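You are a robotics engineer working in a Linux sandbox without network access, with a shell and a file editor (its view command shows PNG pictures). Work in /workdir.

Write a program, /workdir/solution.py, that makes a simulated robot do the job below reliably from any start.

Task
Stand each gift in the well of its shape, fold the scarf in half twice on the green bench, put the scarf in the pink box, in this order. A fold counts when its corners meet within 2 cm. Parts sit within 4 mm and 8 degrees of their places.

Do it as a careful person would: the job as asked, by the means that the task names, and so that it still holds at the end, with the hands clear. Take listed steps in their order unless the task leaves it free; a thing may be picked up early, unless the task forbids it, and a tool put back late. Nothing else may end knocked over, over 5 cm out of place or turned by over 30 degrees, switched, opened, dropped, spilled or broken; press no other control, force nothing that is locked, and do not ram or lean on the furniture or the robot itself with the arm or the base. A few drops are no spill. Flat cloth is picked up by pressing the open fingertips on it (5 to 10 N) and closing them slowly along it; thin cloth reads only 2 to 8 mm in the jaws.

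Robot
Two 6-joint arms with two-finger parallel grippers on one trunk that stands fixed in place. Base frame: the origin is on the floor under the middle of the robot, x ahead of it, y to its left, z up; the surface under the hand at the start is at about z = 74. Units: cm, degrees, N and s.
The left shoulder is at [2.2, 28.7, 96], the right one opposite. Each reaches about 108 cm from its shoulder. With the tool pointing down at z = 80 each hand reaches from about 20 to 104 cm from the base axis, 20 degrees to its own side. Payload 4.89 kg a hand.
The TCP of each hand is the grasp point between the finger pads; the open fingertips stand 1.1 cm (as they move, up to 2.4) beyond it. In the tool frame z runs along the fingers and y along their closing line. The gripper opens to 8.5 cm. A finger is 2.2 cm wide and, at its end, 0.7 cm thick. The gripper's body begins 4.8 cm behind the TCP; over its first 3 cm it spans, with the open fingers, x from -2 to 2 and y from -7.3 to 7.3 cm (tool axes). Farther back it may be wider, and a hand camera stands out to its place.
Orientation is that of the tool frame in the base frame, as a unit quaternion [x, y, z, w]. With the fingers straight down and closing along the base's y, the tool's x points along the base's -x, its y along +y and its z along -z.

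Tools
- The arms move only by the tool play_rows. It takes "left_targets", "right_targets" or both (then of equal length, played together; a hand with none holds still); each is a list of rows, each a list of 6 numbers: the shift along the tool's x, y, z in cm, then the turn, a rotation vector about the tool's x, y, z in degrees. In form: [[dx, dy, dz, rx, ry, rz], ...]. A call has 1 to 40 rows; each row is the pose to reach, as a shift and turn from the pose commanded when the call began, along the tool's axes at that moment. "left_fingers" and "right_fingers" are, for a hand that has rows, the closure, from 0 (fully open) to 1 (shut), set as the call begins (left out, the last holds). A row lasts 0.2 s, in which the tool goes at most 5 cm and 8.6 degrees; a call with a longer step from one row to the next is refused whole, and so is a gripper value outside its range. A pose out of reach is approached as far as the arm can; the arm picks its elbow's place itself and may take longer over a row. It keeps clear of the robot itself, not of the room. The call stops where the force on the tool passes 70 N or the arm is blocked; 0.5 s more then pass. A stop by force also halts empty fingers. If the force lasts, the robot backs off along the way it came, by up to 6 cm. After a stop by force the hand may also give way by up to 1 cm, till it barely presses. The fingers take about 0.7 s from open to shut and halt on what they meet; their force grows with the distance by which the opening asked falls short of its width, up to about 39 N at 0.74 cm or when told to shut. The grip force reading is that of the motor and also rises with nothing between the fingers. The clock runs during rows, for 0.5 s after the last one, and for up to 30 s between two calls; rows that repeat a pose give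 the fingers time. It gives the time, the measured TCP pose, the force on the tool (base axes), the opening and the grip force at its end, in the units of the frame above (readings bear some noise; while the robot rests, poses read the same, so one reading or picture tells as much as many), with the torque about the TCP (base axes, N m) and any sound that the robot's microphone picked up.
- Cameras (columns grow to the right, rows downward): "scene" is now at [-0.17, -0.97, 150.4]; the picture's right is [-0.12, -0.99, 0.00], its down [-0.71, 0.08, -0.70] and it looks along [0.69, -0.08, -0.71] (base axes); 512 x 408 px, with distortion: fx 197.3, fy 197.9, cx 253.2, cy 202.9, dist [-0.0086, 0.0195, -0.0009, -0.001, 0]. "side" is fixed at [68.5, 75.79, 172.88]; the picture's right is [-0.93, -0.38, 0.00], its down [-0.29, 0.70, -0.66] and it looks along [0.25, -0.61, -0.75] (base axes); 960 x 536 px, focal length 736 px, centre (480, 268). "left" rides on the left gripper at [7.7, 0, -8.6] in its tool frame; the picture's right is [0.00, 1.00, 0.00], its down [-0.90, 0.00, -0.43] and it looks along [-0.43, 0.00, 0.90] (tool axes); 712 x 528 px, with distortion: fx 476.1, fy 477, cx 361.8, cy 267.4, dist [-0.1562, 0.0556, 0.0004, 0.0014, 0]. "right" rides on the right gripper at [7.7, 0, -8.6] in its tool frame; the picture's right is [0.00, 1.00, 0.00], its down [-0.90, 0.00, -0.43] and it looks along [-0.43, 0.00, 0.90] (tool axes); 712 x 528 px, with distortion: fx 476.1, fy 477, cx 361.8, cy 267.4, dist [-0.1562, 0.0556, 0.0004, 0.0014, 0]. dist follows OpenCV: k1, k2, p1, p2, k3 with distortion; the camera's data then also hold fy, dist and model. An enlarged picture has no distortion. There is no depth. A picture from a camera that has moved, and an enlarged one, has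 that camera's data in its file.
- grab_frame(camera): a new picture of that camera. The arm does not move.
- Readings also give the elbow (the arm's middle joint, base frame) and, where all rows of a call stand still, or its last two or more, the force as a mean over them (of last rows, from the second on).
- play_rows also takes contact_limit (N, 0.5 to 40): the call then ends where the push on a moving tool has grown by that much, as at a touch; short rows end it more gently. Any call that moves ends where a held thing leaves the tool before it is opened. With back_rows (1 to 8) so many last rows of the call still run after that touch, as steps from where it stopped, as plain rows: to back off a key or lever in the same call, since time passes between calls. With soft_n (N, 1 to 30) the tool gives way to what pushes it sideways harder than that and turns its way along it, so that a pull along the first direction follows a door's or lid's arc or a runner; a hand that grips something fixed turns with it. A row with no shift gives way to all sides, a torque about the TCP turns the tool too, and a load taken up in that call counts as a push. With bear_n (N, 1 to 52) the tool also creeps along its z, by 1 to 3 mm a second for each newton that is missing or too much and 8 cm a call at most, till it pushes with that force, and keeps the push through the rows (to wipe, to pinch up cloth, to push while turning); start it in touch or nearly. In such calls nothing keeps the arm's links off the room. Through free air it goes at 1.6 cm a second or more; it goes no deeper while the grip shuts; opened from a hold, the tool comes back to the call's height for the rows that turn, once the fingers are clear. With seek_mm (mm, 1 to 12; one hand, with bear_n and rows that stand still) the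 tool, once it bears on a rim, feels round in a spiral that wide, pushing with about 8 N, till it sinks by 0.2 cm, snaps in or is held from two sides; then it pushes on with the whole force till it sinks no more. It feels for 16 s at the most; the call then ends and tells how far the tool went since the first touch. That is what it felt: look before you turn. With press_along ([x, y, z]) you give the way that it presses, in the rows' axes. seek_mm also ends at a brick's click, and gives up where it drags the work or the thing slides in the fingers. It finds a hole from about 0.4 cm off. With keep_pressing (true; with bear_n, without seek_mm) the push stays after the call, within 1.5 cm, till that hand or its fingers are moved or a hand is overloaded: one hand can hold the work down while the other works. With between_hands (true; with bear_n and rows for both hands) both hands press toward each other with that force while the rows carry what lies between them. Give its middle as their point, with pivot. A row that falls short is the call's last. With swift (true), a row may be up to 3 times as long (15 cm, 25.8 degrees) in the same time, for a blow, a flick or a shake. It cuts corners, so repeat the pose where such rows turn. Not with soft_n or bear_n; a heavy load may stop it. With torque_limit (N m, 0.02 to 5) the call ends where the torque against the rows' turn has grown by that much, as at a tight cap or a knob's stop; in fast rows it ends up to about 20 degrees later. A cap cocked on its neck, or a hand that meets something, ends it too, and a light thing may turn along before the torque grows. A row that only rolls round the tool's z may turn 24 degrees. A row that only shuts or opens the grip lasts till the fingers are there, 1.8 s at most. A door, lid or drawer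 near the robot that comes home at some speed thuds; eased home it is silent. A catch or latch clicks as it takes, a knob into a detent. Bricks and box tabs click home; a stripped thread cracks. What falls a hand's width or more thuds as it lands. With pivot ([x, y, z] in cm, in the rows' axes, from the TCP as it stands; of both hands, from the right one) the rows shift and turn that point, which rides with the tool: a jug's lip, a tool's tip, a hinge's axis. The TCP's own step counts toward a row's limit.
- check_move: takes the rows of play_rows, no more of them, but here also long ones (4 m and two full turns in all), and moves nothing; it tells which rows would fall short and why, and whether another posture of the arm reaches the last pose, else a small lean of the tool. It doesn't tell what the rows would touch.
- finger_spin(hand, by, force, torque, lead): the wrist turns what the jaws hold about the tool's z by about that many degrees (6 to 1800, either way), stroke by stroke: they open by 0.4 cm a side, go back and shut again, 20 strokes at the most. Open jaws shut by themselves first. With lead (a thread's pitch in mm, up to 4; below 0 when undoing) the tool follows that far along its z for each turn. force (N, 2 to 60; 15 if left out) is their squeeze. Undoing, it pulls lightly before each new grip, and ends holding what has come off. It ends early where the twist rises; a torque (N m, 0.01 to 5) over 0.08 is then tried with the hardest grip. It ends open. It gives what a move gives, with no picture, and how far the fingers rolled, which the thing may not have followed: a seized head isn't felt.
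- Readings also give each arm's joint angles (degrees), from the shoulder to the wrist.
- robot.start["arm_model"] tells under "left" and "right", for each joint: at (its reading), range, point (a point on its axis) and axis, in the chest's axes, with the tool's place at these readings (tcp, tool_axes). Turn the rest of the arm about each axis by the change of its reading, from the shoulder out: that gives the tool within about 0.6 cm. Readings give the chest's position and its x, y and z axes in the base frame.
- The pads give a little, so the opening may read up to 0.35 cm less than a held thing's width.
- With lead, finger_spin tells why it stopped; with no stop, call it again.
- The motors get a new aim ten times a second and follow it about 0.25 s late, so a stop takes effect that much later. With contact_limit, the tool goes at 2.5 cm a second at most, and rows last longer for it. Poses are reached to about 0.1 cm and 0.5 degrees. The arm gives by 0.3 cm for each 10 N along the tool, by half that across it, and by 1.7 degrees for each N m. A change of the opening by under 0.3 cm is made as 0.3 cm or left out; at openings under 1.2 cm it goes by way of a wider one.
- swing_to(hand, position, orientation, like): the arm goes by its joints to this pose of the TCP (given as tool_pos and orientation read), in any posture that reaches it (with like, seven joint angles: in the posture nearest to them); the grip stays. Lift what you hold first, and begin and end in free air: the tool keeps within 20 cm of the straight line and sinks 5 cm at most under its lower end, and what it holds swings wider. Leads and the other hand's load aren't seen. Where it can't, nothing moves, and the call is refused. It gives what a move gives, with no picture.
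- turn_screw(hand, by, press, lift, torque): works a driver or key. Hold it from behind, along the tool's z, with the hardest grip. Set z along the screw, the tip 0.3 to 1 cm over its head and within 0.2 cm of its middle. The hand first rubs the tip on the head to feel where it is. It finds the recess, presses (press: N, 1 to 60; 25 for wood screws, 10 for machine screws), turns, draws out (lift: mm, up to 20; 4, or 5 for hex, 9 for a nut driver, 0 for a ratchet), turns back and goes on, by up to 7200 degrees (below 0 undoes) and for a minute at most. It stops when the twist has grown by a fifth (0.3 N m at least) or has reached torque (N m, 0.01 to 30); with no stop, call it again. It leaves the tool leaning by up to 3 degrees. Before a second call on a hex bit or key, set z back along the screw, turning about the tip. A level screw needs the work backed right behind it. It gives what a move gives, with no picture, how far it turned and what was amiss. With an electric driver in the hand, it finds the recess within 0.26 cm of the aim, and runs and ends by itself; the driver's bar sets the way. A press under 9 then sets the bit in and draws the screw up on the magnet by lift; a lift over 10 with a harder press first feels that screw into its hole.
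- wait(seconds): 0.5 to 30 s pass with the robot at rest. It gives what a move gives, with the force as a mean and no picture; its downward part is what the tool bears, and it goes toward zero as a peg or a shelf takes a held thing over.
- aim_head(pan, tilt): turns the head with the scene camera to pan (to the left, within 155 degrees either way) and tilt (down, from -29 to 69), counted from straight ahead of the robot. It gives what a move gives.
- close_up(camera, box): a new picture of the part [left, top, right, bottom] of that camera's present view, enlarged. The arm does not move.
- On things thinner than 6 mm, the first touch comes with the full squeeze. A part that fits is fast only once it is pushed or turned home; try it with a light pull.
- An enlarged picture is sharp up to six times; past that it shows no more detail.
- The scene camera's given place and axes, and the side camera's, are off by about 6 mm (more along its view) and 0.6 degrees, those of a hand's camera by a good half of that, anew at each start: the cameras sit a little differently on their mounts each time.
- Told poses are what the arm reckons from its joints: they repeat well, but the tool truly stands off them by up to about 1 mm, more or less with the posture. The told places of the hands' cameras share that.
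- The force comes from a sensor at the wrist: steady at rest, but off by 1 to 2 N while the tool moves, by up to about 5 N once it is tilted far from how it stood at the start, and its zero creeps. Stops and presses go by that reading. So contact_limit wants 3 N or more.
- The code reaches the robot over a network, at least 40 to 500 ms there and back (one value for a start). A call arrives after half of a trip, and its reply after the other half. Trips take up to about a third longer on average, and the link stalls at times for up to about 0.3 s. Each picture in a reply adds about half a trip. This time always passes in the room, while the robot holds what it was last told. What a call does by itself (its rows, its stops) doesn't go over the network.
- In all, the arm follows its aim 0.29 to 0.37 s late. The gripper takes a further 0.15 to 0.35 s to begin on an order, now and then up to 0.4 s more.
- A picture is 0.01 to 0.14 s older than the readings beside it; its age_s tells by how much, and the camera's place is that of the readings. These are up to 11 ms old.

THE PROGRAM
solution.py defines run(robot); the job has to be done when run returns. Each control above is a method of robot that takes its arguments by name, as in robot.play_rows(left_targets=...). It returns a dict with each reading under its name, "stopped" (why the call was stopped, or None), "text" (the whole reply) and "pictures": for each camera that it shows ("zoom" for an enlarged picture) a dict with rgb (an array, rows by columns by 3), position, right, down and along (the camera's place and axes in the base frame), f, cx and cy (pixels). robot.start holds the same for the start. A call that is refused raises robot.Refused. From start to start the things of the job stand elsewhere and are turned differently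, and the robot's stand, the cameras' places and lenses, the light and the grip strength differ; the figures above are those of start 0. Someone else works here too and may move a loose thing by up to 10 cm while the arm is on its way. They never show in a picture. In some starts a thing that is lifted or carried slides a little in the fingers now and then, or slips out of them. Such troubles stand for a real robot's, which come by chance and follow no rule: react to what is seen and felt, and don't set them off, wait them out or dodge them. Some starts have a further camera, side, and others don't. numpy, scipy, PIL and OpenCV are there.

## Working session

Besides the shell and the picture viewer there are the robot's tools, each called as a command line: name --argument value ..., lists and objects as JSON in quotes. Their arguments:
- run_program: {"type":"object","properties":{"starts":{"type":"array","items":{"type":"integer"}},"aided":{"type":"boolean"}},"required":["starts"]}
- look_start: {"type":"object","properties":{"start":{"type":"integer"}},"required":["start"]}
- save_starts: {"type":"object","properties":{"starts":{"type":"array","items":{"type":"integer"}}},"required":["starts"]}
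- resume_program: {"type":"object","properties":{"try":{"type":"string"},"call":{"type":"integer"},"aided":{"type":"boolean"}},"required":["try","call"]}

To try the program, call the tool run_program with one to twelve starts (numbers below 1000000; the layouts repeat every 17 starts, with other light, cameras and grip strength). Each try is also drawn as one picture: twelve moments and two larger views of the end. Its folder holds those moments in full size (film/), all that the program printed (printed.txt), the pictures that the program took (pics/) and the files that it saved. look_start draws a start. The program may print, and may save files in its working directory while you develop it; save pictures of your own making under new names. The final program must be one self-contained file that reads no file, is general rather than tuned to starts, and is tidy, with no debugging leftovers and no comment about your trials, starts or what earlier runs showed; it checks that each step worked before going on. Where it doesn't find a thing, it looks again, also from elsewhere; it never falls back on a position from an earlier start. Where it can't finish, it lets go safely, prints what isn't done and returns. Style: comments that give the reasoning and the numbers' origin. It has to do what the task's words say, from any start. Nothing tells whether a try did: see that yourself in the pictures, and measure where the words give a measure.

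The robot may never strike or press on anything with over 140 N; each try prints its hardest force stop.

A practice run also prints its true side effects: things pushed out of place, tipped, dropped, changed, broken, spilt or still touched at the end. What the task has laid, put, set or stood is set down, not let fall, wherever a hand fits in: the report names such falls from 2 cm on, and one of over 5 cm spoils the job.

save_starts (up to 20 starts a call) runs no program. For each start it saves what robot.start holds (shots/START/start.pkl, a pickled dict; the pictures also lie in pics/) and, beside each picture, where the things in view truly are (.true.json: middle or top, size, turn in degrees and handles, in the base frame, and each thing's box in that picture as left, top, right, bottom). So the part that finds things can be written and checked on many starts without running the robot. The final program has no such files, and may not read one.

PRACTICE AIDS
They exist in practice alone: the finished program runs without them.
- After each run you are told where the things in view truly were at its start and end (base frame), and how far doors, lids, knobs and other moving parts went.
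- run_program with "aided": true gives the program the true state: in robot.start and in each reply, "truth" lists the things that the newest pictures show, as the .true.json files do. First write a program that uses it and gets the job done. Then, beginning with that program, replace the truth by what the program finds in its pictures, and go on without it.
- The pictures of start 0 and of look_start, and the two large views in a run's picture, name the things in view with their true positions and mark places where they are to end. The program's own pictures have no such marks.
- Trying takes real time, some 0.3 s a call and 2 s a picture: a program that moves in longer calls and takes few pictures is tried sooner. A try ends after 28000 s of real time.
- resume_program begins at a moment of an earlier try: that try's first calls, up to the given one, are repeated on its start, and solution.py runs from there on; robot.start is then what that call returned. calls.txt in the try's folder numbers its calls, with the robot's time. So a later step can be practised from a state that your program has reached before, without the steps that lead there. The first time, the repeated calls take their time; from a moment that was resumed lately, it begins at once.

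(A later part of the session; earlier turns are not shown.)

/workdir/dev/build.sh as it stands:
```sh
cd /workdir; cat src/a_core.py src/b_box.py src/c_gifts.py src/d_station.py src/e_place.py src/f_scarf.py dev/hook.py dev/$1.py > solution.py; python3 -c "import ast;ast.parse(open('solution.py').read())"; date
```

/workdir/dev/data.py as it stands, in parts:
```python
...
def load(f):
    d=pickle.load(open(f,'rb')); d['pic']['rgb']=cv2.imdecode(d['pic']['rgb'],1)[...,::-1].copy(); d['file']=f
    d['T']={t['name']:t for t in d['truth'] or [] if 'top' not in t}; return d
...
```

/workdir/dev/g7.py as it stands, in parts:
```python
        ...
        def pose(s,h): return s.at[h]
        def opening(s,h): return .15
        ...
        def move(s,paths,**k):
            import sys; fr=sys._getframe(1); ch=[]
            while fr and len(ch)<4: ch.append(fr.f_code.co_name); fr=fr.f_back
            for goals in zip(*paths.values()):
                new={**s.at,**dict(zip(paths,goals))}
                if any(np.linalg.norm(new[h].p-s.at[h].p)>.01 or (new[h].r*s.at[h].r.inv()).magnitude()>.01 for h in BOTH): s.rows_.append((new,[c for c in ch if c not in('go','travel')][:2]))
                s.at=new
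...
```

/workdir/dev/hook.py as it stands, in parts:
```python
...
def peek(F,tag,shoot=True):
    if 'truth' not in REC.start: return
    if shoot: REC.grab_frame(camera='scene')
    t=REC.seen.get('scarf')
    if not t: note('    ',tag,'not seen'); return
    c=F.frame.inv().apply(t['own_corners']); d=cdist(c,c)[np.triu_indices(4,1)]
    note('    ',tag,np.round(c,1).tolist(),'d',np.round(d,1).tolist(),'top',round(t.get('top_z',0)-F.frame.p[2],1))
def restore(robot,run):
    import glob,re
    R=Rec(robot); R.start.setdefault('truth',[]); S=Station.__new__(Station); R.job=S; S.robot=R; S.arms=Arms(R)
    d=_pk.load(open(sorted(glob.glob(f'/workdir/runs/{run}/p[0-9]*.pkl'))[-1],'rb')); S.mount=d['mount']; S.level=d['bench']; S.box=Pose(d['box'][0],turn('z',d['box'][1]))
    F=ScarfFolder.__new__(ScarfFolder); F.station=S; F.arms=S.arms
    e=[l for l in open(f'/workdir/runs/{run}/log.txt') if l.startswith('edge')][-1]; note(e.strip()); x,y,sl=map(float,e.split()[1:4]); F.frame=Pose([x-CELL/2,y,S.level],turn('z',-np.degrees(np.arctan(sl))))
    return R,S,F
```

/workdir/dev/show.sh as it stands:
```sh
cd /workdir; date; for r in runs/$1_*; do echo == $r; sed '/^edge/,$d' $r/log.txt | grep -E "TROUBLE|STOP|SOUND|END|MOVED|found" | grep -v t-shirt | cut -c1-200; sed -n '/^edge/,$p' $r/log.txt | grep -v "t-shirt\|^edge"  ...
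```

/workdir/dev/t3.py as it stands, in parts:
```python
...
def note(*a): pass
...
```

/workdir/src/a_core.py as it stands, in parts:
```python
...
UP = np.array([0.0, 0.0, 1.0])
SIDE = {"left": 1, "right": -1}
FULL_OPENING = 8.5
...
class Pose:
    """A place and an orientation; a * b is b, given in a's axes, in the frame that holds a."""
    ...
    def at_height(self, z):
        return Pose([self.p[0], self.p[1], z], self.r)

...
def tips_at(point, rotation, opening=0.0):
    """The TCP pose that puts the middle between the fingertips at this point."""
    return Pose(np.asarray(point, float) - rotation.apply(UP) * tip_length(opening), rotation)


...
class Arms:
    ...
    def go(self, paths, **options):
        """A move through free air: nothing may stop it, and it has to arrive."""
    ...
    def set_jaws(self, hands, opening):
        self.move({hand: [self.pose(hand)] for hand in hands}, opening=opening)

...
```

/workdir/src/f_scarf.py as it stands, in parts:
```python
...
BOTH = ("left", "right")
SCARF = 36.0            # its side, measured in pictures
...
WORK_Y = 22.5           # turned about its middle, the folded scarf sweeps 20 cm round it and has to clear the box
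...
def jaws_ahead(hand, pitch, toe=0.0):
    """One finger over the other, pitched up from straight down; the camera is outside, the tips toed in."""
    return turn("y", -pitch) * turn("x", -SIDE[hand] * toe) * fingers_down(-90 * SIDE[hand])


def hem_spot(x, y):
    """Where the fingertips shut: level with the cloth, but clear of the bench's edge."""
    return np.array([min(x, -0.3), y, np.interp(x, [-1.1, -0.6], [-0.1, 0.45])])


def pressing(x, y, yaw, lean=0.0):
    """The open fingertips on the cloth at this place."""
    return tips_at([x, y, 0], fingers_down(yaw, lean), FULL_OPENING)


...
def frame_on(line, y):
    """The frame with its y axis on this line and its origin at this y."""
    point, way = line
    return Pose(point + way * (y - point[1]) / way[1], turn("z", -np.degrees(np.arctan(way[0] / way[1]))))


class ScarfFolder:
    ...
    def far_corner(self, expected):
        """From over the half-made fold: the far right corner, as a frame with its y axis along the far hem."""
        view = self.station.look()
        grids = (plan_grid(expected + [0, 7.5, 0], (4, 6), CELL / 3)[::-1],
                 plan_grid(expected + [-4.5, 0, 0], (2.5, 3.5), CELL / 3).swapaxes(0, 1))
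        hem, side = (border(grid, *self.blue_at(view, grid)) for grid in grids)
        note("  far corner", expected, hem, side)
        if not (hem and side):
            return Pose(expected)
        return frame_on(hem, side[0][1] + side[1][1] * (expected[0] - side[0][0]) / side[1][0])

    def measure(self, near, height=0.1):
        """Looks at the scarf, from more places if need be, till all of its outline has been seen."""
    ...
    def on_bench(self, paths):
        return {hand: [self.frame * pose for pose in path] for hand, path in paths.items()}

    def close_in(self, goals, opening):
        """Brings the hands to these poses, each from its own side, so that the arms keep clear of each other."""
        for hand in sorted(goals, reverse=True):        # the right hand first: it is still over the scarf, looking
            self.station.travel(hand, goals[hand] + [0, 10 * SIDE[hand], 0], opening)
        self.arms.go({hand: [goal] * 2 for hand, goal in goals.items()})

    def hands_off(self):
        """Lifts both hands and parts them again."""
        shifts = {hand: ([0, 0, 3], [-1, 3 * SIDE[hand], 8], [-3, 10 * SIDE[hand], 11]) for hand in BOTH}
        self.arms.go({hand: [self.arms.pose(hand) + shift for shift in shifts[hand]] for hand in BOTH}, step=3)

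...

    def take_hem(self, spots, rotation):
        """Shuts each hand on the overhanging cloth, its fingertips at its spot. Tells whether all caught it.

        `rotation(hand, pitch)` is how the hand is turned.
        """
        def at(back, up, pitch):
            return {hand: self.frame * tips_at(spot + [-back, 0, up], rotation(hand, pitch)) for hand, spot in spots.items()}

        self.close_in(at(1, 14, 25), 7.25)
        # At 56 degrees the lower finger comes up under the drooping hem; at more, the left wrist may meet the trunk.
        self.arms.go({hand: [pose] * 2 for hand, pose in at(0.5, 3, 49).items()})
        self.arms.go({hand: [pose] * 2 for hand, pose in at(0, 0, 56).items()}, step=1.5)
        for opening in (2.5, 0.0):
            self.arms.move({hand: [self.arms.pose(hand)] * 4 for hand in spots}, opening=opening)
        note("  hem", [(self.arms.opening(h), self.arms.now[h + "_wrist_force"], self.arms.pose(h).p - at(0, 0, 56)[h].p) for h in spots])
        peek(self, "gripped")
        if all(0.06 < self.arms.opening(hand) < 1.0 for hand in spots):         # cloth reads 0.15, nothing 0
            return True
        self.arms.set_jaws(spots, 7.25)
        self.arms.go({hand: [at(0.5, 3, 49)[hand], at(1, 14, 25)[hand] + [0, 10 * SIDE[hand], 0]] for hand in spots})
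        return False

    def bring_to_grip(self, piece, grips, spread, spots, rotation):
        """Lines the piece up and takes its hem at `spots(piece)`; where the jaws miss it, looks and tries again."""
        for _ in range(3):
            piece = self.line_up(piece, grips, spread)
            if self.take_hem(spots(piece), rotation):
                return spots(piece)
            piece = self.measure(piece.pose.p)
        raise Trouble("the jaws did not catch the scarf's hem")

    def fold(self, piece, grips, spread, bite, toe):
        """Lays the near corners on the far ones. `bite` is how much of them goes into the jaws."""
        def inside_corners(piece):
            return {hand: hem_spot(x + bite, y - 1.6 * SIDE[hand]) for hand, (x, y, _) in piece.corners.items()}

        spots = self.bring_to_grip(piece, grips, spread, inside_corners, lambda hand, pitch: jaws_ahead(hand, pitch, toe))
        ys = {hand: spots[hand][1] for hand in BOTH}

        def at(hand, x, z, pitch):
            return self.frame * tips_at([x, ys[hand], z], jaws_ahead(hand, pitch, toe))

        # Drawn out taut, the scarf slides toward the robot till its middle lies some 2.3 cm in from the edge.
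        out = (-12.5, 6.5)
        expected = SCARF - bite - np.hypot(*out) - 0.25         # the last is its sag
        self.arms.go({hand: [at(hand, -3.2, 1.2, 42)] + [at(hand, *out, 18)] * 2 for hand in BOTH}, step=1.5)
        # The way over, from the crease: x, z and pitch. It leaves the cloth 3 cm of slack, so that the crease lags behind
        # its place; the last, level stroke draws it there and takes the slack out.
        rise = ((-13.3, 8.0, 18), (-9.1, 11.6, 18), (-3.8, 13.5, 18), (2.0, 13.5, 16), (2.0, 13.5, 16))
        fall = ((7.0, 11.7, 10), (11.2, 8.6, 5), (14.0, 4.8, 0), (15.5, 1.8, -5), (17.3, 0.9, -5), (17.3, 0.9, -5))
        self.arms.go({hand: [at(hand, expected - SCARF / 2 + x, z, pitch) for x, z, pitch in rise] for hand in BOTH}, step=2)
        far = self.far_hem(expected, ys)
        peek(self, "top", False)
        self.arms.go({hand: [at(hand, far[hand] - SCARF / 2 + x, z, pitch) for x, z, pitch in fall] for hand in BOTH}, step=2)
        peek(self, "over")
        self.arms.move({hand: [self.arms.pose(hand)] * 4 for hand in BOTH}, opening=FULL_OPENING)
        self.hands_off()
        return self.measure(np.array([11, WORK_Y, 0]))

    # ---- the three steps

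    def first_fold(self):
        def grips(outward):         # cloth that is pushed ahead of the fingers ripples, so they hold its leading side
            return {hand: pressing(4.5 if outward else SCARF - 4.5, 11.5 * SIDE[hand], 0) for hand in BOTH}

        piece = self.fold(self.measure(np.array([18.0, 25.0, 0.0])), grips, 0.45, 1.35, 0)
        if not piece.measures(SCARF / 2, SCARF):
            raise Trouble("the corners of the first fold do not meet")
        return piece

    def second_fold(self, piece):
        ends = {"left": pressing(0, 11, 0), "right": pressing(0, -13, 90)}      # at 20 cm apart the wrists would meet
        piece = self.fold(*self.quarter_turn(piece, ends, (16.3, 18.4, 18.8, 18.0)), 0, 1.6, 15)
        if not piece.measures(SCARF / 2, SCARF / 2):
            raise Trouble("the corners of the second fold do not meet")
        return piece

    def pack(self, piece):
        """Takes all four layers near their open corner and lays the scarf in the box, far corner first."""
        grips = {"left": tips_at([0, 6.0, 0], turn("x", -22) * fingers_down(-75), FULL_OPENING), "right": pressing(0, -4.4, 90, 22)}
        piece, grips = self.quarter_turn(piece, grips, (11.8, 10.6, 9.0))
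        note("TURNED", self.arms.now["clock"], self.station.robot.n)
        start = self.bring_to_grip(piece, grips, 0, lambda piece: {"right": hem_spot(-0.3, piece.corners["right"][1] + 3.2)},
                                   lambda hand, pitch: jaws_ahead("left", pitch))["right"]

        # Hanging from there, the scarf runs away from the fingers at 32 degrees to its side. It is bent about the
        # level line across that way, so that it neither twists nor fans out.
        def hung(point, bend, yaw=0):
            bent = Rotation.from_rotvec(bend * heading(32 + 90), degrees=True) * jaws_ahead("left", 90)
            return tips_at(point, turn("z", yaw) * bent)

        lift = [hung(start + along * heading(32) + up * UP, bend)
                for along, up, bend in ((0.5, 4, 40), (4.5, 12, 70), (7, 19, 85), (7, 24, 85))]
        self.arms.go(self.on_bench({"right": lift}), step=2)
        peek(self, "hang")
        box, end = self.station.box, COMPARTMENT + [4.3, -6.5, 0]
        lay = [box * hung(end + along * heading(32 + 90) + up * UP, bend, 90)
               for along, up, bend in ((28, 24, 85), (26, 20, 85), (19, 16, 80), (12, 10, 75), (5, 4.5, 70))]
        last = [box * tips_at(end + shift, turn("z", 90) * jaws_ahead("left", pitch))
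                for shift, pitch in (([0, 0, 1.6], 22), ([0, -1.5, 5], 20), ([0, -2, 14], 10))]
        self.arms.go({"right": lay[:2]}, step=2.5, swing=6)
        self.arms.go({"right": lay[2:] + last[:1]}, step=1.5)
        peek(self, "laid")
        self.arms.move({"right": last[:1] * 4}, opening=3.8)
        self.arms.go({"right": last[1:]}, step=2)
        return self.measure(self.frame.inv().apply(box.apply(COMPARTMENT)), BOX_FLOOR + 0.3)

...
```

```bash
cd /workdir; python3 - <<'E'
s=open('src/f_scarf.py').read()
a=s.index('    def fold(');b=s.index('    # ---- the three steps')
s=s[:a]+'''    def fold(self, piece, grips, spread, bite, past, toe):
        """Lays the near corners on the far ones.

        `bite` is how much of them goes into the jaws, `past` how far beyond the fingertips they lie down when let go.
        """
        def inside_corners(piece):
            return {hand: hem_spot(x + bite, y - 1.6 * SIDE[hand]) for hand, (x, y, _) in piece.corners.items()}

        spots = self.bring_to_grip(piece, grips, spread, inside_corners, lambda hand, pitch: jaws_ahead(hand, pitch, toe))
        side = spots["right"][1] - 1.6

        def follow(origin, way, step):
            paths = {hand: [origin * tips_at([x, spots[hand][1] - side, z], jaws_ahead(hand, pitch, toe)) for x, z, pitch in way]
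                     for hand in BOTH}
            self.arms.go(self.on_bench(paths), step=step)

        # Drawn out taut, the scarf slides toward the robot till its middle lies some 2.3 cm in from the edge.
        out = (-12.5, 6.5, 18)          # x, z and pitch
        follow(Pose([0, side, 0]), [(-3.2, 1.2, 42), out, out], 1.5)
        far = Pose([SCARF - bite - np.hypot(*out[:2]) - 0.25, side, 0])         # the last is its sag
        # The way over leaves the cloth 3 cm of slack, so that the crease lags behind its place; the last, level stroke
        # draws it there and takes the slack out.
        follow(far + [-SCARF / 2, 0, 0], [(-13.3, 8, 18), (-9.1, 11.6, 18), (-3.8, 13.5, 18), (2, 13.5, 16), (2, 13.5, 16)], 2)
        far = self.far_corner(far.p + 0.1 * UP).at_height(0)
        peek(self, "top", False)
        follow(far + [-past, 0, 0], [(-9.7, 11.7, 10), (-5.7, 8.6, 5), (-3.1, 4.8, 0), (-1.6, 1.8, -5), (0, 0.9, -5), (0, 0.9, -5)], 2)
        peek(self, "over")
        self.arms.move({hand: [self.arms.pose(hand)] * 4 for hand in BOTH}, opening=FULL_OPENING)
        self.hands_off()
        return self.measure(np.array([11, WORK_Y, 0]))

'''+s[b:]
s=s.replace("grips, 0.45, 1.35, 0)","grips, 0.45, 1.35, 1.3, 0)").replace("0, 1.6, 15)","0, 1.45, 2.1, 15)")
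s=s.replace('note("  far corner", expected, hem, side)\n','note("  far corner", expected, hem and frame_on(hem, expected[1]).p, hem and frame_on(hem, 0).yaw, side and side[0][1] + side[1][1] * (expected[0] - side[0][0]) / side[1][0])\n')
open('src/f_scarf.py','w').write(s)
E
cat > dev/g6.py <<'E'
def run(robot):
    R,S,F=restore(robot,'036_start1740')
    try:
        grips=lambda o:{hand: pressing(4.5 if o else SCARF - 4.5, 11.5 * SIDE[hand], 0) for hand in BOTH}
        piece=F.fold(F.measure(np.array([15.5,22.5,0])),grips,0,1.35,1.3,0); note('FOLD 1',R.n)
        piece=F.second_fold(piece); note('FOLD 2',R.n)
        F.pack(piece)
    except Trouble as e: note('TROUBLE',e,R.n); R.grab_frame(camera='scene')
E
sh dev/build.sh g6
```

```text
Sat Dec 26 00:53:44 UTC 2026
```

resume_program --try "036_start1740" --call 231 --aided true

```text
start 1740: the program ran to its end; ended at 537 s after 118 calls; force stops 0; side effects: none; picture: runs/037_start1740/film.png
truly, at the start (base frame, cm): ring box middle [65.3, -10.7, 75.5], turned 174.0 degrees; scent bottle middle [70.2, -31.9, 76.2], turned -101.0 degrees; pill box middle [67.3, 0.8, 75.2], turned -22.0 degrees; lipstick case middle [85.9, -52.0, 77.2], turned -56.0 degrees; scarf ring middle [71.1, -17.8, 75.2], turned -174.0 degrees; brooch box middle [69.2, -24.6, 75.4], turned -159.0 degrees; locket box middle [71.6, -12.8, 75.3], turned 158.0 degrees; scarf middle [90.9, 19.1, 74.1], its own corners [[72.3, 35.9, 74.0], [73.5, 0.8, 74.0], [109.5, 2.0, 74.0], [108.3, 37.4, 74.0]], 100% lying open; green bench top [97.7, -17.5, 74.0], turned -90.0 degrees; pink box top [89.0, -17.5, 74.4], turned -90.0 degrees; pink box middle [89.0, -23.5, 75.5], turned -90.0 degrees; folded teal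 t-shirt middle [83.6, 62.9, 79.2], turned -91.0 degrees; folded teal t-shirt middle [84.4, 62.3, 77.1], turned -89.0 degrees; folded teal t-shirt middle [84.2, 62.7, 75.0], turned -89.0 degrees
truly, at the end (base frame, cm): ring box middle [97.6, -33.0, 76.7], turned 180.0 degrees; scent bottle middle [94.7, -38.2, 77.3], turned -90.0 degrees; pill box middle [91.8, -32.9, 76.4], turned -22.0 degrees; lipstick case middle [89.0, -38.3, 78.4], turned -90.0 degrees; scarf ring middle [86.1, -32.9, 76.4], turned -174.0 degrees; brooch box middle [83.2, -38.2, 76.5], turned -90.0 degrees; locket box middle [80.3, -32.8, 76.5], turned -91.0 degrees; scarf middle [87.8, -18.2, 74.8], its own corners [[96.5, -26.0, 74.7], [94.4, -23.4, 74.5], [95.2, -26.7, 74.6], [96.2, -26.2, 74.4]], 24% lying open; green bench top [97.7, -17.5, 74.0], turned -90.0 degrees; pink box top [89.0, -17.6, 74.4], turned -90.0 degrees; pink box middle [89.0, -23.6, 75.5], turned -90.0 degrees; folded teal t-shirt middle [83.6, 62.9, 79.2], turned -91.0 degrees
truly, parts that move: ink pad lid turns from 0 (shut) to 175 (open) degrees: -0 at the start, -0 to -0 on the way, -0 at the end
```

```bash
cd /workdir; sh dev/show.sh 037
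```

```text
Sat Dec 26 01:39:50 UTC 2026
== runs/037_start1740
  piece [15.45 22.45] 0.0 35.85 35.85 near [-2.47 40.38] [-2.18  4.68] views 2
     true [[-2.4, 40.4, -0.7], [-2.1, 4.8, -1.0], [33.3, 4.5, 0.0], [33.4, 40.4, 0.0]] d [35.6, 50.6, 35.8, 35.4, 50.3, 35.9] top 0.5
  hem [(0.16, [2.1, -1.8, 0.6], ([-0.04,  0.  ,  0.04])), (0.12, [3.3, 0.0, 0.8], ([-0.01, -0.02,  0.  ]))]
     gripped [[-1.9, 40.4, 0.3], [-0.3, 5.7, -0.9], [33.2, 4.4, 0.0], [33.4, 40.4, 0.0]] d [34.8, 50.3, 35.3, 33.5, 48.4, 36.0] top 0.6
  far corner [20.31  4.68  0.1 ] [19.58  4.68  0.1 ] -1.3971810272964014 3.8988636363636298
     top [[4.1, 40.3, 14.2], [3.8, 6.1, 11.9], [19.6, 4.0, 0.0], [20.3, 40.0, 0.0]] d [34.3, 41.9, 21.5, 19.9, 39.5, 36.0] top 14.6
     over [[19.1, 39.7, 1.7], [16.9, 5.8, 0.1], [20.5, 4.0, 0.0], [20.2, 40.0, 0.0]] d [34.0, 35.8, 2.0, 4.0, 34.4, 36.0] top 2.2
  piece [11.55 21.92] 0.0 17.85 36.6 near [ 2.93 40.08] [3.23 3.78] views 1
     true [[20.3, 39.6, 0.5], [17.5, 5.6, 1.4], [20.6, 4.0, 0.0], [20.2, 40.0, 0.0]] d [34.1, 35.6, 0.6, 3.8, 34.5, 36.0] top 1.4
FOLD 1 30
  slid None [([0.0, 2.0, 5.2], ([ 0.11,  0.11, -0.07])), ([0.0, -1.4, 3.6], ([ 0.08,  0.02, -0.04]))]
  piece [16.42 22.73] 1.0 36.92 18.12 near [-2.07 31.05] [-1.7  13.46] views 2
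     true [[33.6, 14.1, 0.5], [-0.5, 16.5, 1.3], [-1.7, 13.4, -0.2], [33.9, 14.3, 0.0]] d [34.2, 35.3, 0.6, 3.6, 34.5, 35.6] top 1.3
  slid None [([1.2, 0.2, 3.3], ([ 0.02,  0.04, -0.03])), ([0.5, -0.8, 2.6], ([ 0.02, -0.  , -0.01]))]
  piece [15.9  22.65] 0.3 36.82 18.1 near [-2.49 31.36] [-2.47 13.66] views 2
     true [[32.8, 13.7, 0.5], [-1.1, 16.8, 1.1], [-2.3, 13.6, -0.4], [33.2, 13.9, 0.0]] d [34.0, 35.1, 0.7, 3.7, 34.4, 35.5] top 1.3
  hem [(0.16, [1.3, -1.8, 0.5], ([-0.05,  0.04, -0.01])), (0.2, [4.5, 0.5, 5.0], ([ 0.06, -0.05,  0.26]))]
     gripped [[32.7, 13.6, 0.5], [-1.0, 17.2, 0.6], [-2.1, 13.6, 1.0], [33.1, 13.8, 0.0]] d [33.9, 34.8, 0.7, 3.8, 34.3, 35.2] top 1.3
  far corner [20.21 13.66  0.1 ] [18.75 13.66  0.1 ] -5.505477857978347 12.370632498803909
     top [[18.8, 12.2, 0.5], [4.4, 17.3, 13.7], [3.9, 13.7, 14.6], [18.7, 12.4, 0.0]] d [20.2, 20.6, 0.5, 3.7, 20.4, 20.8] top 14.9
     over [[19.1, 12.2, 0.7], [17.1, 15.9, 1.1], [16.6, 12.3, 2.2], [18.7, 12.3, 0.0]] d [4.2, 2.9, 0.8, 3.8, 4.1, 3.0] top 2.8
  piece [11.16 21.79] -4.6 17.68 18.22 near [ 3.17 31.53] [ 1.76 13.5 ] views 1
     true [[19.2, 12.2, 0.5], [17.5, 15.9, 0.3], [18.3, 12.4, 0.6], [18.7, 12.3, 0.0]] d [4.1, 0.9, 0.7, 3.6, 3.8, 0.7] top 2.3
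FOLD 2 88
  slid None [([-0.7, 1.1, 3.7], ([ 0.05, -0.17, -0.33])), ([5.5, -2.4, 13.9], ([ 0.42,  0.19, -0.06]))]
  piece [ 6.45 22.88] 2.0 18.04 18.2 near [-2.86 31.26] [-2.22 13.59] views 1
     true [[-1.6, 13.5, 0.5], [1.5, 15.9, 0.2], [-2.2, 14.7, 0.2], [-1.3, 13.9, -0.1]] d [3.9, 1.4, 0.8, 3.9, 3.5, 1.2] top 2.5
TURNED 500.6 100
  hem [(0.2, [5.4, 0.7, 4.4], ([0.08, 0.05, 0.14]))]
     gripped [[-1.4, 13.5, 1.0], [1.1, 15.9, 0.1], [-1.8, 14.7, 1.6], [-1.3, 14.1, 0.8]] d [3.6, 1.4, 0.6, 3.5, 3.1, 1.1] top 2.6
     hang [[6.5, 18.5, 26.9], [6.6, 19.2, 23.4], [5.9, 19.7, 26.8], [6.3, 18.7, 26.5]] d [3.6, 1.3, 0.5, 3.5, 3.2, 1.1] top 26.9
     laid [[33.8, -19.6, 3.0], [31.8, -18.3, 0.9], [32.7, -19.5, 3.7], [33.5, -19.4, 2.8]] d [3.2, 1.3, 0.4, 3.2, 2.8, 1.2] top 3.8
  piece [ 25.44 -12.73] -2.5 17.94 17.59 near [17.56 -3.93] [ 16.16 -21.06] views 1
     true [[33.9, -20.8, 0.7], [31.8, -18.2, 0.5], [32.6, -21.5, 0.6], [33.6, -21.0, 0.4]] d [3.3, 1.5, 0.5, 3.4, 3.3, 1.1] top 3.3
```

```bash
cd /workdir; python3 - <<'E'
s=open('src/f_scarf.py').read()
a=s.index('def hem_spot(');b=s.index('def pressing(')
s=s[:a]+s[b:]
a=s.index('    def take_hem(');b=s.index('    def bring_to_grip(')
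s=s[:a]+'''    def take_hem(self, spots, rotation):
        """Shuts each hand on the overhanging cloth, its fingertips at its (x, y). Tells whether all caught it.

        `rotation(hand, pitch)` is how the hand is turned; at over 56 degrees the left wrist may meet the trunk.
        """
        def at(out, z, pitch=56, limit=-0.1):
            return {hand: self.frame * tips_at([min(x - out, limit), y, z], rotation(hand, pitch)) for hand, (x, y) in spots.items()}

        def through(*stations):
            return {hand: [poses[hand] for poses in stations] for hand in spots}

        self.close_in(at(1, 14, 25), 7.25)
        self.arms.go(through(at(0.5, 3, 49), at(0.5, 3, 49)))
        # Closing, the lower finger would meet the drooping hem end on and tuck it under. So it first goes below it,
        # close to the bench, and lifts it level; then the hand draws back by as much as that finger still comes forward.
        under, lifted, shut = at(-3, -0.6), at(-0.55, 0.6), at(0, 0.4)
        self.arms.go(through(at(0, -0.6), at(0, -0.6), under, under), step=1.5)
        self.arms.move(through(*[under] * 4), opening=2.5)
        peek(self, "under")
        self.arms.move(through(lifted, lifted), step=0.5)
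        peek(self, "lifted")
        self.arms.move(through(*[shut] * 5), opening=0.0)
        note("  hem", [(self.arms.opening(h), self.arms.now[h + "_wrist_force"], self.arms.pose(h).p - shut[h].p) for h in spots])
        peek(self, "gripped")
        if all(0.06 < self.arms.opening(hand) < 1.0 for hand in spots):         # cloth reads 0.15, nothing 0
            return True
        self.arms.set_jaws(spots, 7.25)
        self.arms.go(through(at(0.5, 3, 49), at(1, 14, 25)))
        self.hands_off(spots)
        return False

'''+s[b:]
s=s.replace('''    def hands_off(self):
        """Lifts both hands and parts them again."""
        shifts = {hand: ([0, 0, 3], [-1, 3 * SIDE[hand], 8], [-3, 10 * SIDE[hand], 11]) for hand in BOTH}
        self.arms.go({hand: [self.arms.pose(hand) + shift for shift in shifts[hand]] for hand in BOTH}, step=3)''','''    def hands_off(self, hands=BOTH):
        """Lifts the hands and parts them again."""
        shifts = {hand: ([0, 0, 3], [-1, 3 * SIDE[hand], 8], [-3, 10 * SIDE[hand], 11]) for hand in hands}
        self.arms.go({hand: [self.arms.pose(hand) + shift for shift in shifts[hand]] for hand in hands}, step=3)''')
s=s.replace("{hand: hem_spot(x + bite, y - 1.6 * SIDE[hand])","{hand: (x + bite, y - 1.6 * SIDE[hand])")
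s=s.replace('''{"right": hem_spot(-0.3, piece.corners["right"][1] + 3.2)},
                                   lambda hand, pitch: jaws_ahead("left", pitch))["right"]''','''{"right": (-0.3, piece.corners["right"][1] + 3.2)},
                                   lambda hand, pitch: jaws_ahead("left", pitch))["right"]
        start = np.array([*start, 0.4])''')
s=s.replace("grips, 0.45, 1.35, 1.3, 0)","grips, 0.45, 1.2, 1.3, 0)").replace("0, 1.45, 2.1, 15)","0, 1.35, 1.8, 15)")
open('src/f_scarf.py','w').write(s)
E
cat > dev/g6.py <<'E'
def run(robot):
    R,S,F=restore(robot,'036_start1740')
    try:
        grips=lambda o:{hand: pressing(4.5 if o else SCARF - 4.5, 11.5 * SIDE[hand], 0) for hand in BOTH}
        piece=F.fold(F.measure(np.array([15.5,22.5,0])),grips,0,1.2,1.3,0); note('FOLD 1',R.n)
    except Trouble as e: note('TROUBLE',e,R.n); R.grab_frame(camera='scene')
E
sh dev/build.sh g6
```

```text
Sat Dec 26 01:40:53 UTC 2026
```

resume_program --try "036_start1740" --call 231 --aided true

```text
start 1740: the program ran to its end; ended at 372 s after 33 calls; force stops 0; side effects: none; picture: runs/038_start1740/film.png
truly, at the start (base frame, cm): ring box middle [65.3, -10.7, 75.5], turned 174.0 degrees; scent bottle middle [70.2, -31.9, 76.2], turned -101.0 degrees; pill box middle [67.3, 0.8, 75.2], turned -22.0 degrees; lipstick case middle [85.9, -52.0, 77.2], turned -56.0 degrees; scarf ring middle [71.1, -17.8, 75.2], turned -174.0 degrees; brooch box middle [69.2, -24.6, 75.4], turned -159.0 degrees; locket box middle [71.6, -12.8, 75.3], turned 158.0 degrees; scarf middle [90.9, 19.1, 74.1], its own corners [[72.3, 35.9, 74.0], [73.5, 0.8, 74.0], [109.5, 2.0, 74.0], [108.3, 37.4, 74.0]], 100% lying open; green bench top [97.7,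 -17.5, 74.0], turned -90.0 degrees; pink box top [89.0, -17.5, 74.4], turned -90.0 degrees; pink box middle [89.0, -23.5, 75.5], turned -90.0 degrees; folded teal t-shirt middle [83.6, 62.9, 79.2], turned -91.0 degrees; folded teal t-shirt middle [84.4, 62.3, 77.1], turned -89.0 degrees; folded teal t-shirt middle [84.2, 62.7, 75.0], turned -89.0 degrees
truly, at the end (base frame, cm): ring box middle [97.6, -33.0, 76.7], turned 180.0 degrees; scent bottle middle [94.7, -38.2, 77.3], turned -90.0 degrees; pill box middle [91.8, -32.9, 76.4], turned -22.0 degrees; lipstick case middle [89.0, -38.3, 78.4], turned -90.0 degrees; scarf ring middle [86.1, -32.9, 76.4], turned -174.0 degrees; brooch box middle [83.2, -38.2, 76.5], turned -90.0 degrees; locket box middle [80.3, -32.8, 76.5], turned -91.0 degrees; scarf middle [74.0, 17.0, 74.1], its own corners [[82.8, 34.6, 74.1], [82.2, -0.8, 74.7], [82.6, -1.0, 74.0], [82.7, 35.0, 74.0]], 54% lying open; green bench top [97.7, -17.5, 74.0], turned -90.0 degrees; pink box top [89.0, -17.6, 74.4], turned -90.0 degrees; folded teal t-shirt middle [83.6, 62.9, 79.2], turned -91.0 degrees
```

```bash
cd /workdir; sh dev/show.sh 038
```

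```text
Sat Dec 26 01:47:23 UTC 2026
== runs/038_start1740
  piece [15.52 22.38] 0.0 36.0 36.0 near [-2.47 40.38] [-2.18  4.68] views 2
     true [[-2.4, 40.4, -0.7], [-2.1, 4.8, -1.0], [33.3, 4.5, 0.0], [33.4, 40.4, 0.0]] d [35.6, 50.6, 35.8, 35.4, 50.3, 35.9] top 0.5
     under [[-2.4, 40.4, -0.6], [-1.9, 4.8, -0.8], [33.3, 4.5, 0.0], [33.4, 40.4, 0.0]] d [35.6, 50.6, 35.8, 35.2, 50.1, 35.9] top 0.5
     lifted [[-2.5, 40.3, 0.3], [-2.4, 4.9, 0.7], [33.3, 4.5, 0.0], [33.4, 40.4, 0.0]] d [35.4, 50.6, 35.9, 35.7, 50.4, 35.9] top 0.7
  hem [(0.16, [2.3, -2.0, -0.2], ([-0.03, -0.02,  0.02])), (0.12, [3.8, 0.7, 0.2], ([ 0.01, -0.03, -0.  ]))]
     gripped [[-2.3, 40.3, 1.0], [-2.2, 4.9, 1.2], [33.2, 4.4, 0.0], [33.4, 40.4, 0.0]] d [35.4, 50.5, 35.7, 35.4, 50.3, 36.0] top 1.2
  far corner [20.46  4.68  0.1 ] [19.67  4.68  0.1 ] -0.7794863211184935 4.149999999999991
     top [[4.1, 40.3, 14.6], [4.1, 4.8, 14.8], [19.7, 4.2, 0.0], [20.1, 40.1, 0.0]] d [35.5, 41.9, 21.7, 21.5, 41.5, 35.9] top 14.8
     over [[18.8, 39.9, 2.1], [18.4, 4.3, 2.4], [20.0, 4.2, 0.0], [20.1, 40.2, 0.0]] d [35.6, 35.8, 2.5, 2.9, 36.0, 36.0] top 2.4
  piece [11.14 22.35] -0.8 18.03 36.47 near [ 2.79 40.56] [2.14 4.25] views 1
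     true [[20.2, 39.8, 0.1], [19.6, 4.4, 0.7], [20.0, 4.2, 0.0], [20.1, 40.2, 0.0]] d [35.4, 35.6, 0.4, 0.8, 35.8, 36.0] top 1.2
FOLD 1 33
```

```bash
cd /workdir; cat > dev/g6.py <<'E'
def run(robot):
    R,S,F=restore(robot,'036_start1740')
    try:
        grips=lambda o:{hand: pressing(4.5 if o else SCARF - 4.5, 11.5 * SIDE[hand], 0) for hand in BOTH}
        piece=F.fold(F.measure(np.array([15.5,22.5,0])),grips,0,1.2,1.3,0); note('FOLD 1',R.n)
        piece=F.second_fold(piece); note('FOLD 2',R.n)
        F.pack(piece)
    except Trouble as e: note('TROUBLE',e,R.n); R.grab_frame(camera='scene')
E
sh dev/build.sh g6
```

```text
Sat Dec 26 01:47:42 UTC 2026
```

resume_program --try "036_start1740" --call 231 --aided true

```text
start 1740: the program ran to its end; ended at 538 s after 113 calls; force stops 0; side effects: none; picture: runs/039_start1740/film.png
truly, at the start (base frame, cm): ring box middle [65.3, -10.7, 75.5], turned 174.0 degrees; scent bottle middle [70.2, -31.9, 76.2], turned -101.0 degrees; pill box middle [67.3, 0.8, 75.2], turned -22.0 degrees; lipstick case middle [85.9, -52.0, 77.2], turned -56.0 degrees; scarf ring middle [71.1, -17.8, 75.2], turned -174.0 degrees; brooch box middle [69.2, -24.6, 75.4], turned -159.0 degrees; locket box middle [71.6, -12.8, 75.3], turned 158.0 degrees; scarf middle [90.9, 19.1, 74.1], its own corners [[72.3, 35.9, 74.0], [73.5, 0.8, 74.0], [109.5, 2.0, 74.0], [108.3, 37.4, 74.0]], 100% lying open; green bench top [97.7, -17.5, 74.0], turned -90.0 degrees; pink box top [89.0, -17.5, 74.4], turned -90.0 degrees; pink box middle [89.0, -23.5, 75.5], turned -90.0 degrees; folded teal t-shirt middle [83.6, 62.9, 79.2], turned -91.0 degrees; folded teal t-shirt middle [84.4, 62.3, 77.1], turned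 -89.0 degrees; folded teal t-shirt middle [84.2, 62.7, 75.0], turned -89.0 degrees
truly, at the end (base frame, cm): ring box middle [97.6, -33.0, 76.7], turned 180.0 degrees; scent bottle middle [94.7, -38.2, 77.3], turned -90.0 degrees; pill box middle [91.8, -32.9, 76.4], turned -22.0 degrees; lipstick case middle [89.0, -38.3, 78.4], turned -90.0 degrees; scarf ring middle [86.1, -32.9, 76.4], turned -174.0 degrees; brooch box middle [83.2, -38.2, 76.5], turned -90.0 degrees; locket box middle [80.3, -32.8, 76.5], turned -91.0 degrees; scarf middle [88.5, -18.2, 74.9], its own corners [[96.5, -26.6, 75.3], [96.2, -26.1, 75.4], [94.7, -27.4, 75.9], [96.4, -27.0, 74.9]], 24% lying open; green bench top [97.7, -17.5, 74.0], turned -90.0 degrees; pink box top [89.0, -17.6, 74.4], turned -90.0 degrees; pink box middle [89.0, -23.6, 75.5], turned -90.0 degrees; folded teal t-shirt middle [83.6, 62.9, 79.2], turned -91.0 degrees
```

```bash
cd /workdir; sh dev/show.sh 039
```

```text
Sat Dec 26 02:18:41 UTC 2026
== runs/039_start1740
  piece [15.52 22.38] 0.0 36.0 36.0 near [-2.47 40.38] [-2.18  4.68] views 2
     true [[-2.4, 40.4, -0.7], [-2.1, 4.8, -1.0], [33.3, 4.5, 0.0], [33.4, 40.4, 0.0]] d [35.6, 50.6, 35.8, 35.4, 50.3, 35.9] top 0.5
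     under [[-2.4, 40.4, -0.6], [-2.0, 4.8, -0.9], [33.3, 4.5, 0.0], [33.4, 40.4, 0.0]] d [35.6, 50.6, 35.8, 35.3, 50.2, 35.9] top 0.5
     lifted [[-2.5, 40.3, 0.3], [-2.4, 4.9, 0.7], [33.3, 4.5, 0.0], [33.4, 40.4, 0.0]] d [35.4, 50.6, 35.9, 35.7, 50.4, 35.9] top 0.7
  hem [(0.16, [2.3, -1.9, -0.3], ([ 0.01, -0.06,  0.05])), (0.16, [3.5, 1.3, 0.5], ([-0.07,  0.02,  0.02]))]
     gripped [[-2.3, 40.3, 1.1], [-2.0, 4.9, 1.0], [33.3, 4.5, 0.0], [33.4, 40.4, 0.0]] d [35.4, 50.5, 35.7, 35.3, 50.1, 35.9] top 1.1
  far corner [20.46  4.68  0.1 ] [19.67  4.68  0.1 ] -0.5482682363042086 4.24999999999999
     top [[4.2, 40.5, 14.7], [4.2, 4.9, 14.5], [19.7, 4.3, 0.0], [20.0, 40.3, 0.0]] d [35.6, 42.0, 21.6, 21.2, 41.4, 36.0] top 14.7
     over [[18.7, 40.0, 2.1], [18.3, 4.4, 2.0], [20.0, 4.3, 0.0], [20.1, 40.3, 0.0]] d [35.6, 35.8, 2.5, 2.6, 36.0, 36.0] top 2.1
  piece [11.02 22.53] -0.5 18.04 36.46 near [ 2.64 40.69] [2.   4.39] views 1
     true [[20.1, 40.0, 0.3], [19.3, 4.5, 0.8], [20.0, 4.3, 0.0], [20.1, 40.3, 0.0]] d [35.5, 35.7, 0.4, 1.1, 35.8, 36.0] top 1.1
FOLD 1 33
  slid None [([0.3, 1.9, 4.5], ([ 0.04,  0.1 , -0.06])), ([0.1, -2.2, 4.2], ([ 0.05, -0.09, -0.06]))]
  piece [15.95 22.54] 1.0 36.66 18.04 near [-2.52 31.03] [-2.13 13.31] views 1
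     true [[33.3, 13.9, 0.3], [-2.1, 13.9, 0.3], [-2.1, 13.2, -0.3], [33.7, 14.1, 0.0]] d [35.4, 35.4, 0.5, 0.9, 35.8, 35.8] top 1.0
     under [[33.3, 13.9, 0.3], [-2.1, 13.8, 0.2], [-2.1, 13.2, -0.4], [33.7, 14.1, 0.0]] d [35.4, 35.4, 0.5, 0.8, 35.8, 35.8] top 0.9
     lifted [[33.3, 13.9, 0.3], [-2.0, 14.1, 1.3], [-2.1, 13.3, 0.4], [33.7, 14.1, 0.0]] d [35.3, 35.4, 0.5, 1.2, 35.7, 35.8] top 1.3
  hem [(0.16, [2.0, -1.2, 0.6], ([0.01, 0.  , 0.05])), (0.16, [4.1, 0.3, 0.9], ([-0.03, -0.02,  0.06]))]
     gripped [[33.0, 13.9, 0.3], [-2.0, 13.9, 1.3], [-1.9, 13.3, 1.2], [33.4, 14.1, 0.0]] d [35.0, 34.9, 0.5, 0.6, 35.4, 35.3] top 1.5
  far corner [20.31 13.31  0.1 ] [19.46 13.31  0.1 ] 1.8183029644518331 14.221349963378573
     top [[19.3, 14.2, 0.2], [3.9, 14.0, 14.9], [3.8, 13.4, 14.8], [19.5, 14.3, 0.0]] d [21.3, 21.3, 0.3, 0.6, 21.6, 21.6] top 14.9
     over [[19.6, 14.3, 0.3], [17.7, 14.8, 2.2], [17.7, 14.2, 2.3], [19.5, 14.2, 0.0]] d [2.7, 2.8, 0.3, 0.6, 2.9, 2.9] top 2.6
  piece [11.1  23.05] 0.0 17.25 18.45 near [ 2.48 32.28] [ 2.78 13.83] views 1
     true [[19.6, 14.3, 0.3], [19.1, 14.9, 1.4], [18.0, 14.0, 1.9], [19.5, 14.2, 0.0]] d [1.3, 2.3, 0.3, 1.5, 1.6, 2.4] top 2.2
FOLD 2 68
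  slid None [([-0.7, 2.0, 3.2], ([ 0.12, -0.18, -0.35])), ([4.6, -1.7, 12.9], ([ 0.4 ,  0.13, -0.09]))]
  piece [ 7.19 23.12] 3.6 18.75 17.62 near [-2.58 30.97] [-1.58 13.9 ] views 1
     true [[-1.4, 13.8, 0.2], [-0.8, 14.2, 1.1], [-1.9, 15.4, 1.8], [-1.4, 13.8, -0.1]] d [1.2, 2.3, 0.3, 1.8, 1.4, 2.5] top 2.1
TURNED 473.1 80
  slid None [([0.4, 1.9, 3.6], ([ 0.03, -0.  , -0.11])), ([1.6, 1.2, 2.2], ([0.02, 0.02, 0.  ]))]
  piece [ 6.9  22.72] 0.6 18.61 17.61 near [-2.49 30.91] [-2.3  13.93] views 1
     true [[-2.1, 13.8, 0.1], [-1.6, 14.2, 1.0], [-2.5, 15.5, 1.9], [-2.0, 13.9, -0.3]] d [1.1, 2.5, 0.4, 1.8, 1.4, 2.8] top 2.1
     under [[-2.1, 13.8, 0.1], [-1.6, 14.2, 1.0], [-2.6, 15.3, 1.5], [-2.0, 13.9, -0.3]] d [1.1, 2.1, 0.4, 1.6, 1.4, 2.4] top 2.1
     lifted [[-2.0, 13.8, 0.6], [-1.5, 14.2, 1.1], [-2.5, 15.5, 2.0], [-2.0, 13.9, 0.4]] d [0.8, 2.3, 0.2, 1.9, 0.9, 2.3] top 2.1
  hem [(0.24, [5.4, 1.2, 5.7], ([ 0.12, -0.07,  0.26]))]
     gripped [[-1.7, 13.9, 1.5], [-1.4, 14.2, 1.4], [-2.3, 15.3, 2.2], [-2.0, 14.1, 0.9]] d [0.4, 1.7, 0.7, 1.6, 0.8, 1.8] top 2.5
     hang [[6.4, 19.2, 27.2], [6.4, 19.3, 26.7], [5.6, 20.6, 27.1], [5.3, 18.9, 26.7]] d [0.5, 1.6, 1.2, 1.6, 1.2, 1.8] top 27.2
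     laid [[34.0, -19.4, 3.5], [33.5, -19.3, 3.3], [32.4, -19.7, 4.4], [33.4, -20.5, 2.9]] d [0.5, 1.9, 1.4, 1.6, 1.3, 2.0] top 4.4
  piece [ 25.95 -12.72] -4.2 17.58 18.3 near [18.41 -3.11] [ 16.82 -21.12] views 1
     true [[33.9, -21.4, 1.3], [33.6, -20.9, 1.4], [32.1, -22.2, 1.9], [33.8, -21.8, 0.9]] d [0.6, 2.1, 0.6, 2.0, 1.0, 2.0] top 3.1
```

```bash
cd /workdir; python3 - <<'E'
import pickle,glob,cv2,numpy as np
ims=[]
for run in ('036_start1735','036_start1740','039_start1740'):
    L=[]
    for f in sorted(glob.glob(f'runs/{run}/p[0-9]*.pkl')):
        d=pickle.load(open(f,'rb'))
        if d['tag'].startswith('measure fold') or d['tag'].startswith('measure pack'):
            print(f,d['call'],d['tag']); L.append(cv2.resize(cv2.imdecode(d['pic']['rgb'],1)[100:360,180:540],None,fx=1.4,fy=1.4,interpolation=cv2.INTER_CUBIC))
    ims.append(np.hstack(L[-3:]))
cv2.imwrite('v/a.png',np.vstack(ims))
E
uptime
```

```text
runs/036_start1735/p054.pkl 266 measure fold first_fold
runs/036_start1735/p060.pkl 304 measure fold second_fold
runs/036_start1735/p066.pkl 346 measure pack
runs/036_start1740/p046.pkl 257 measure fold first_fold
runs/036_start1740/p052.pkl 295 measure fold second_fold
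runs/036_start1740/p058.pkl 338 measure pack
runs/039_start1740/p007.pkl 33 measure fold <module>
runs/039_start1740/p014.pkl 68 measure fold second_fold
runs/039_start1740/p022.pkl 113 measure pack <module>
 02:19:39 up  7:39,  0 users,  load average: 0.03, 0.02, 0.00
```

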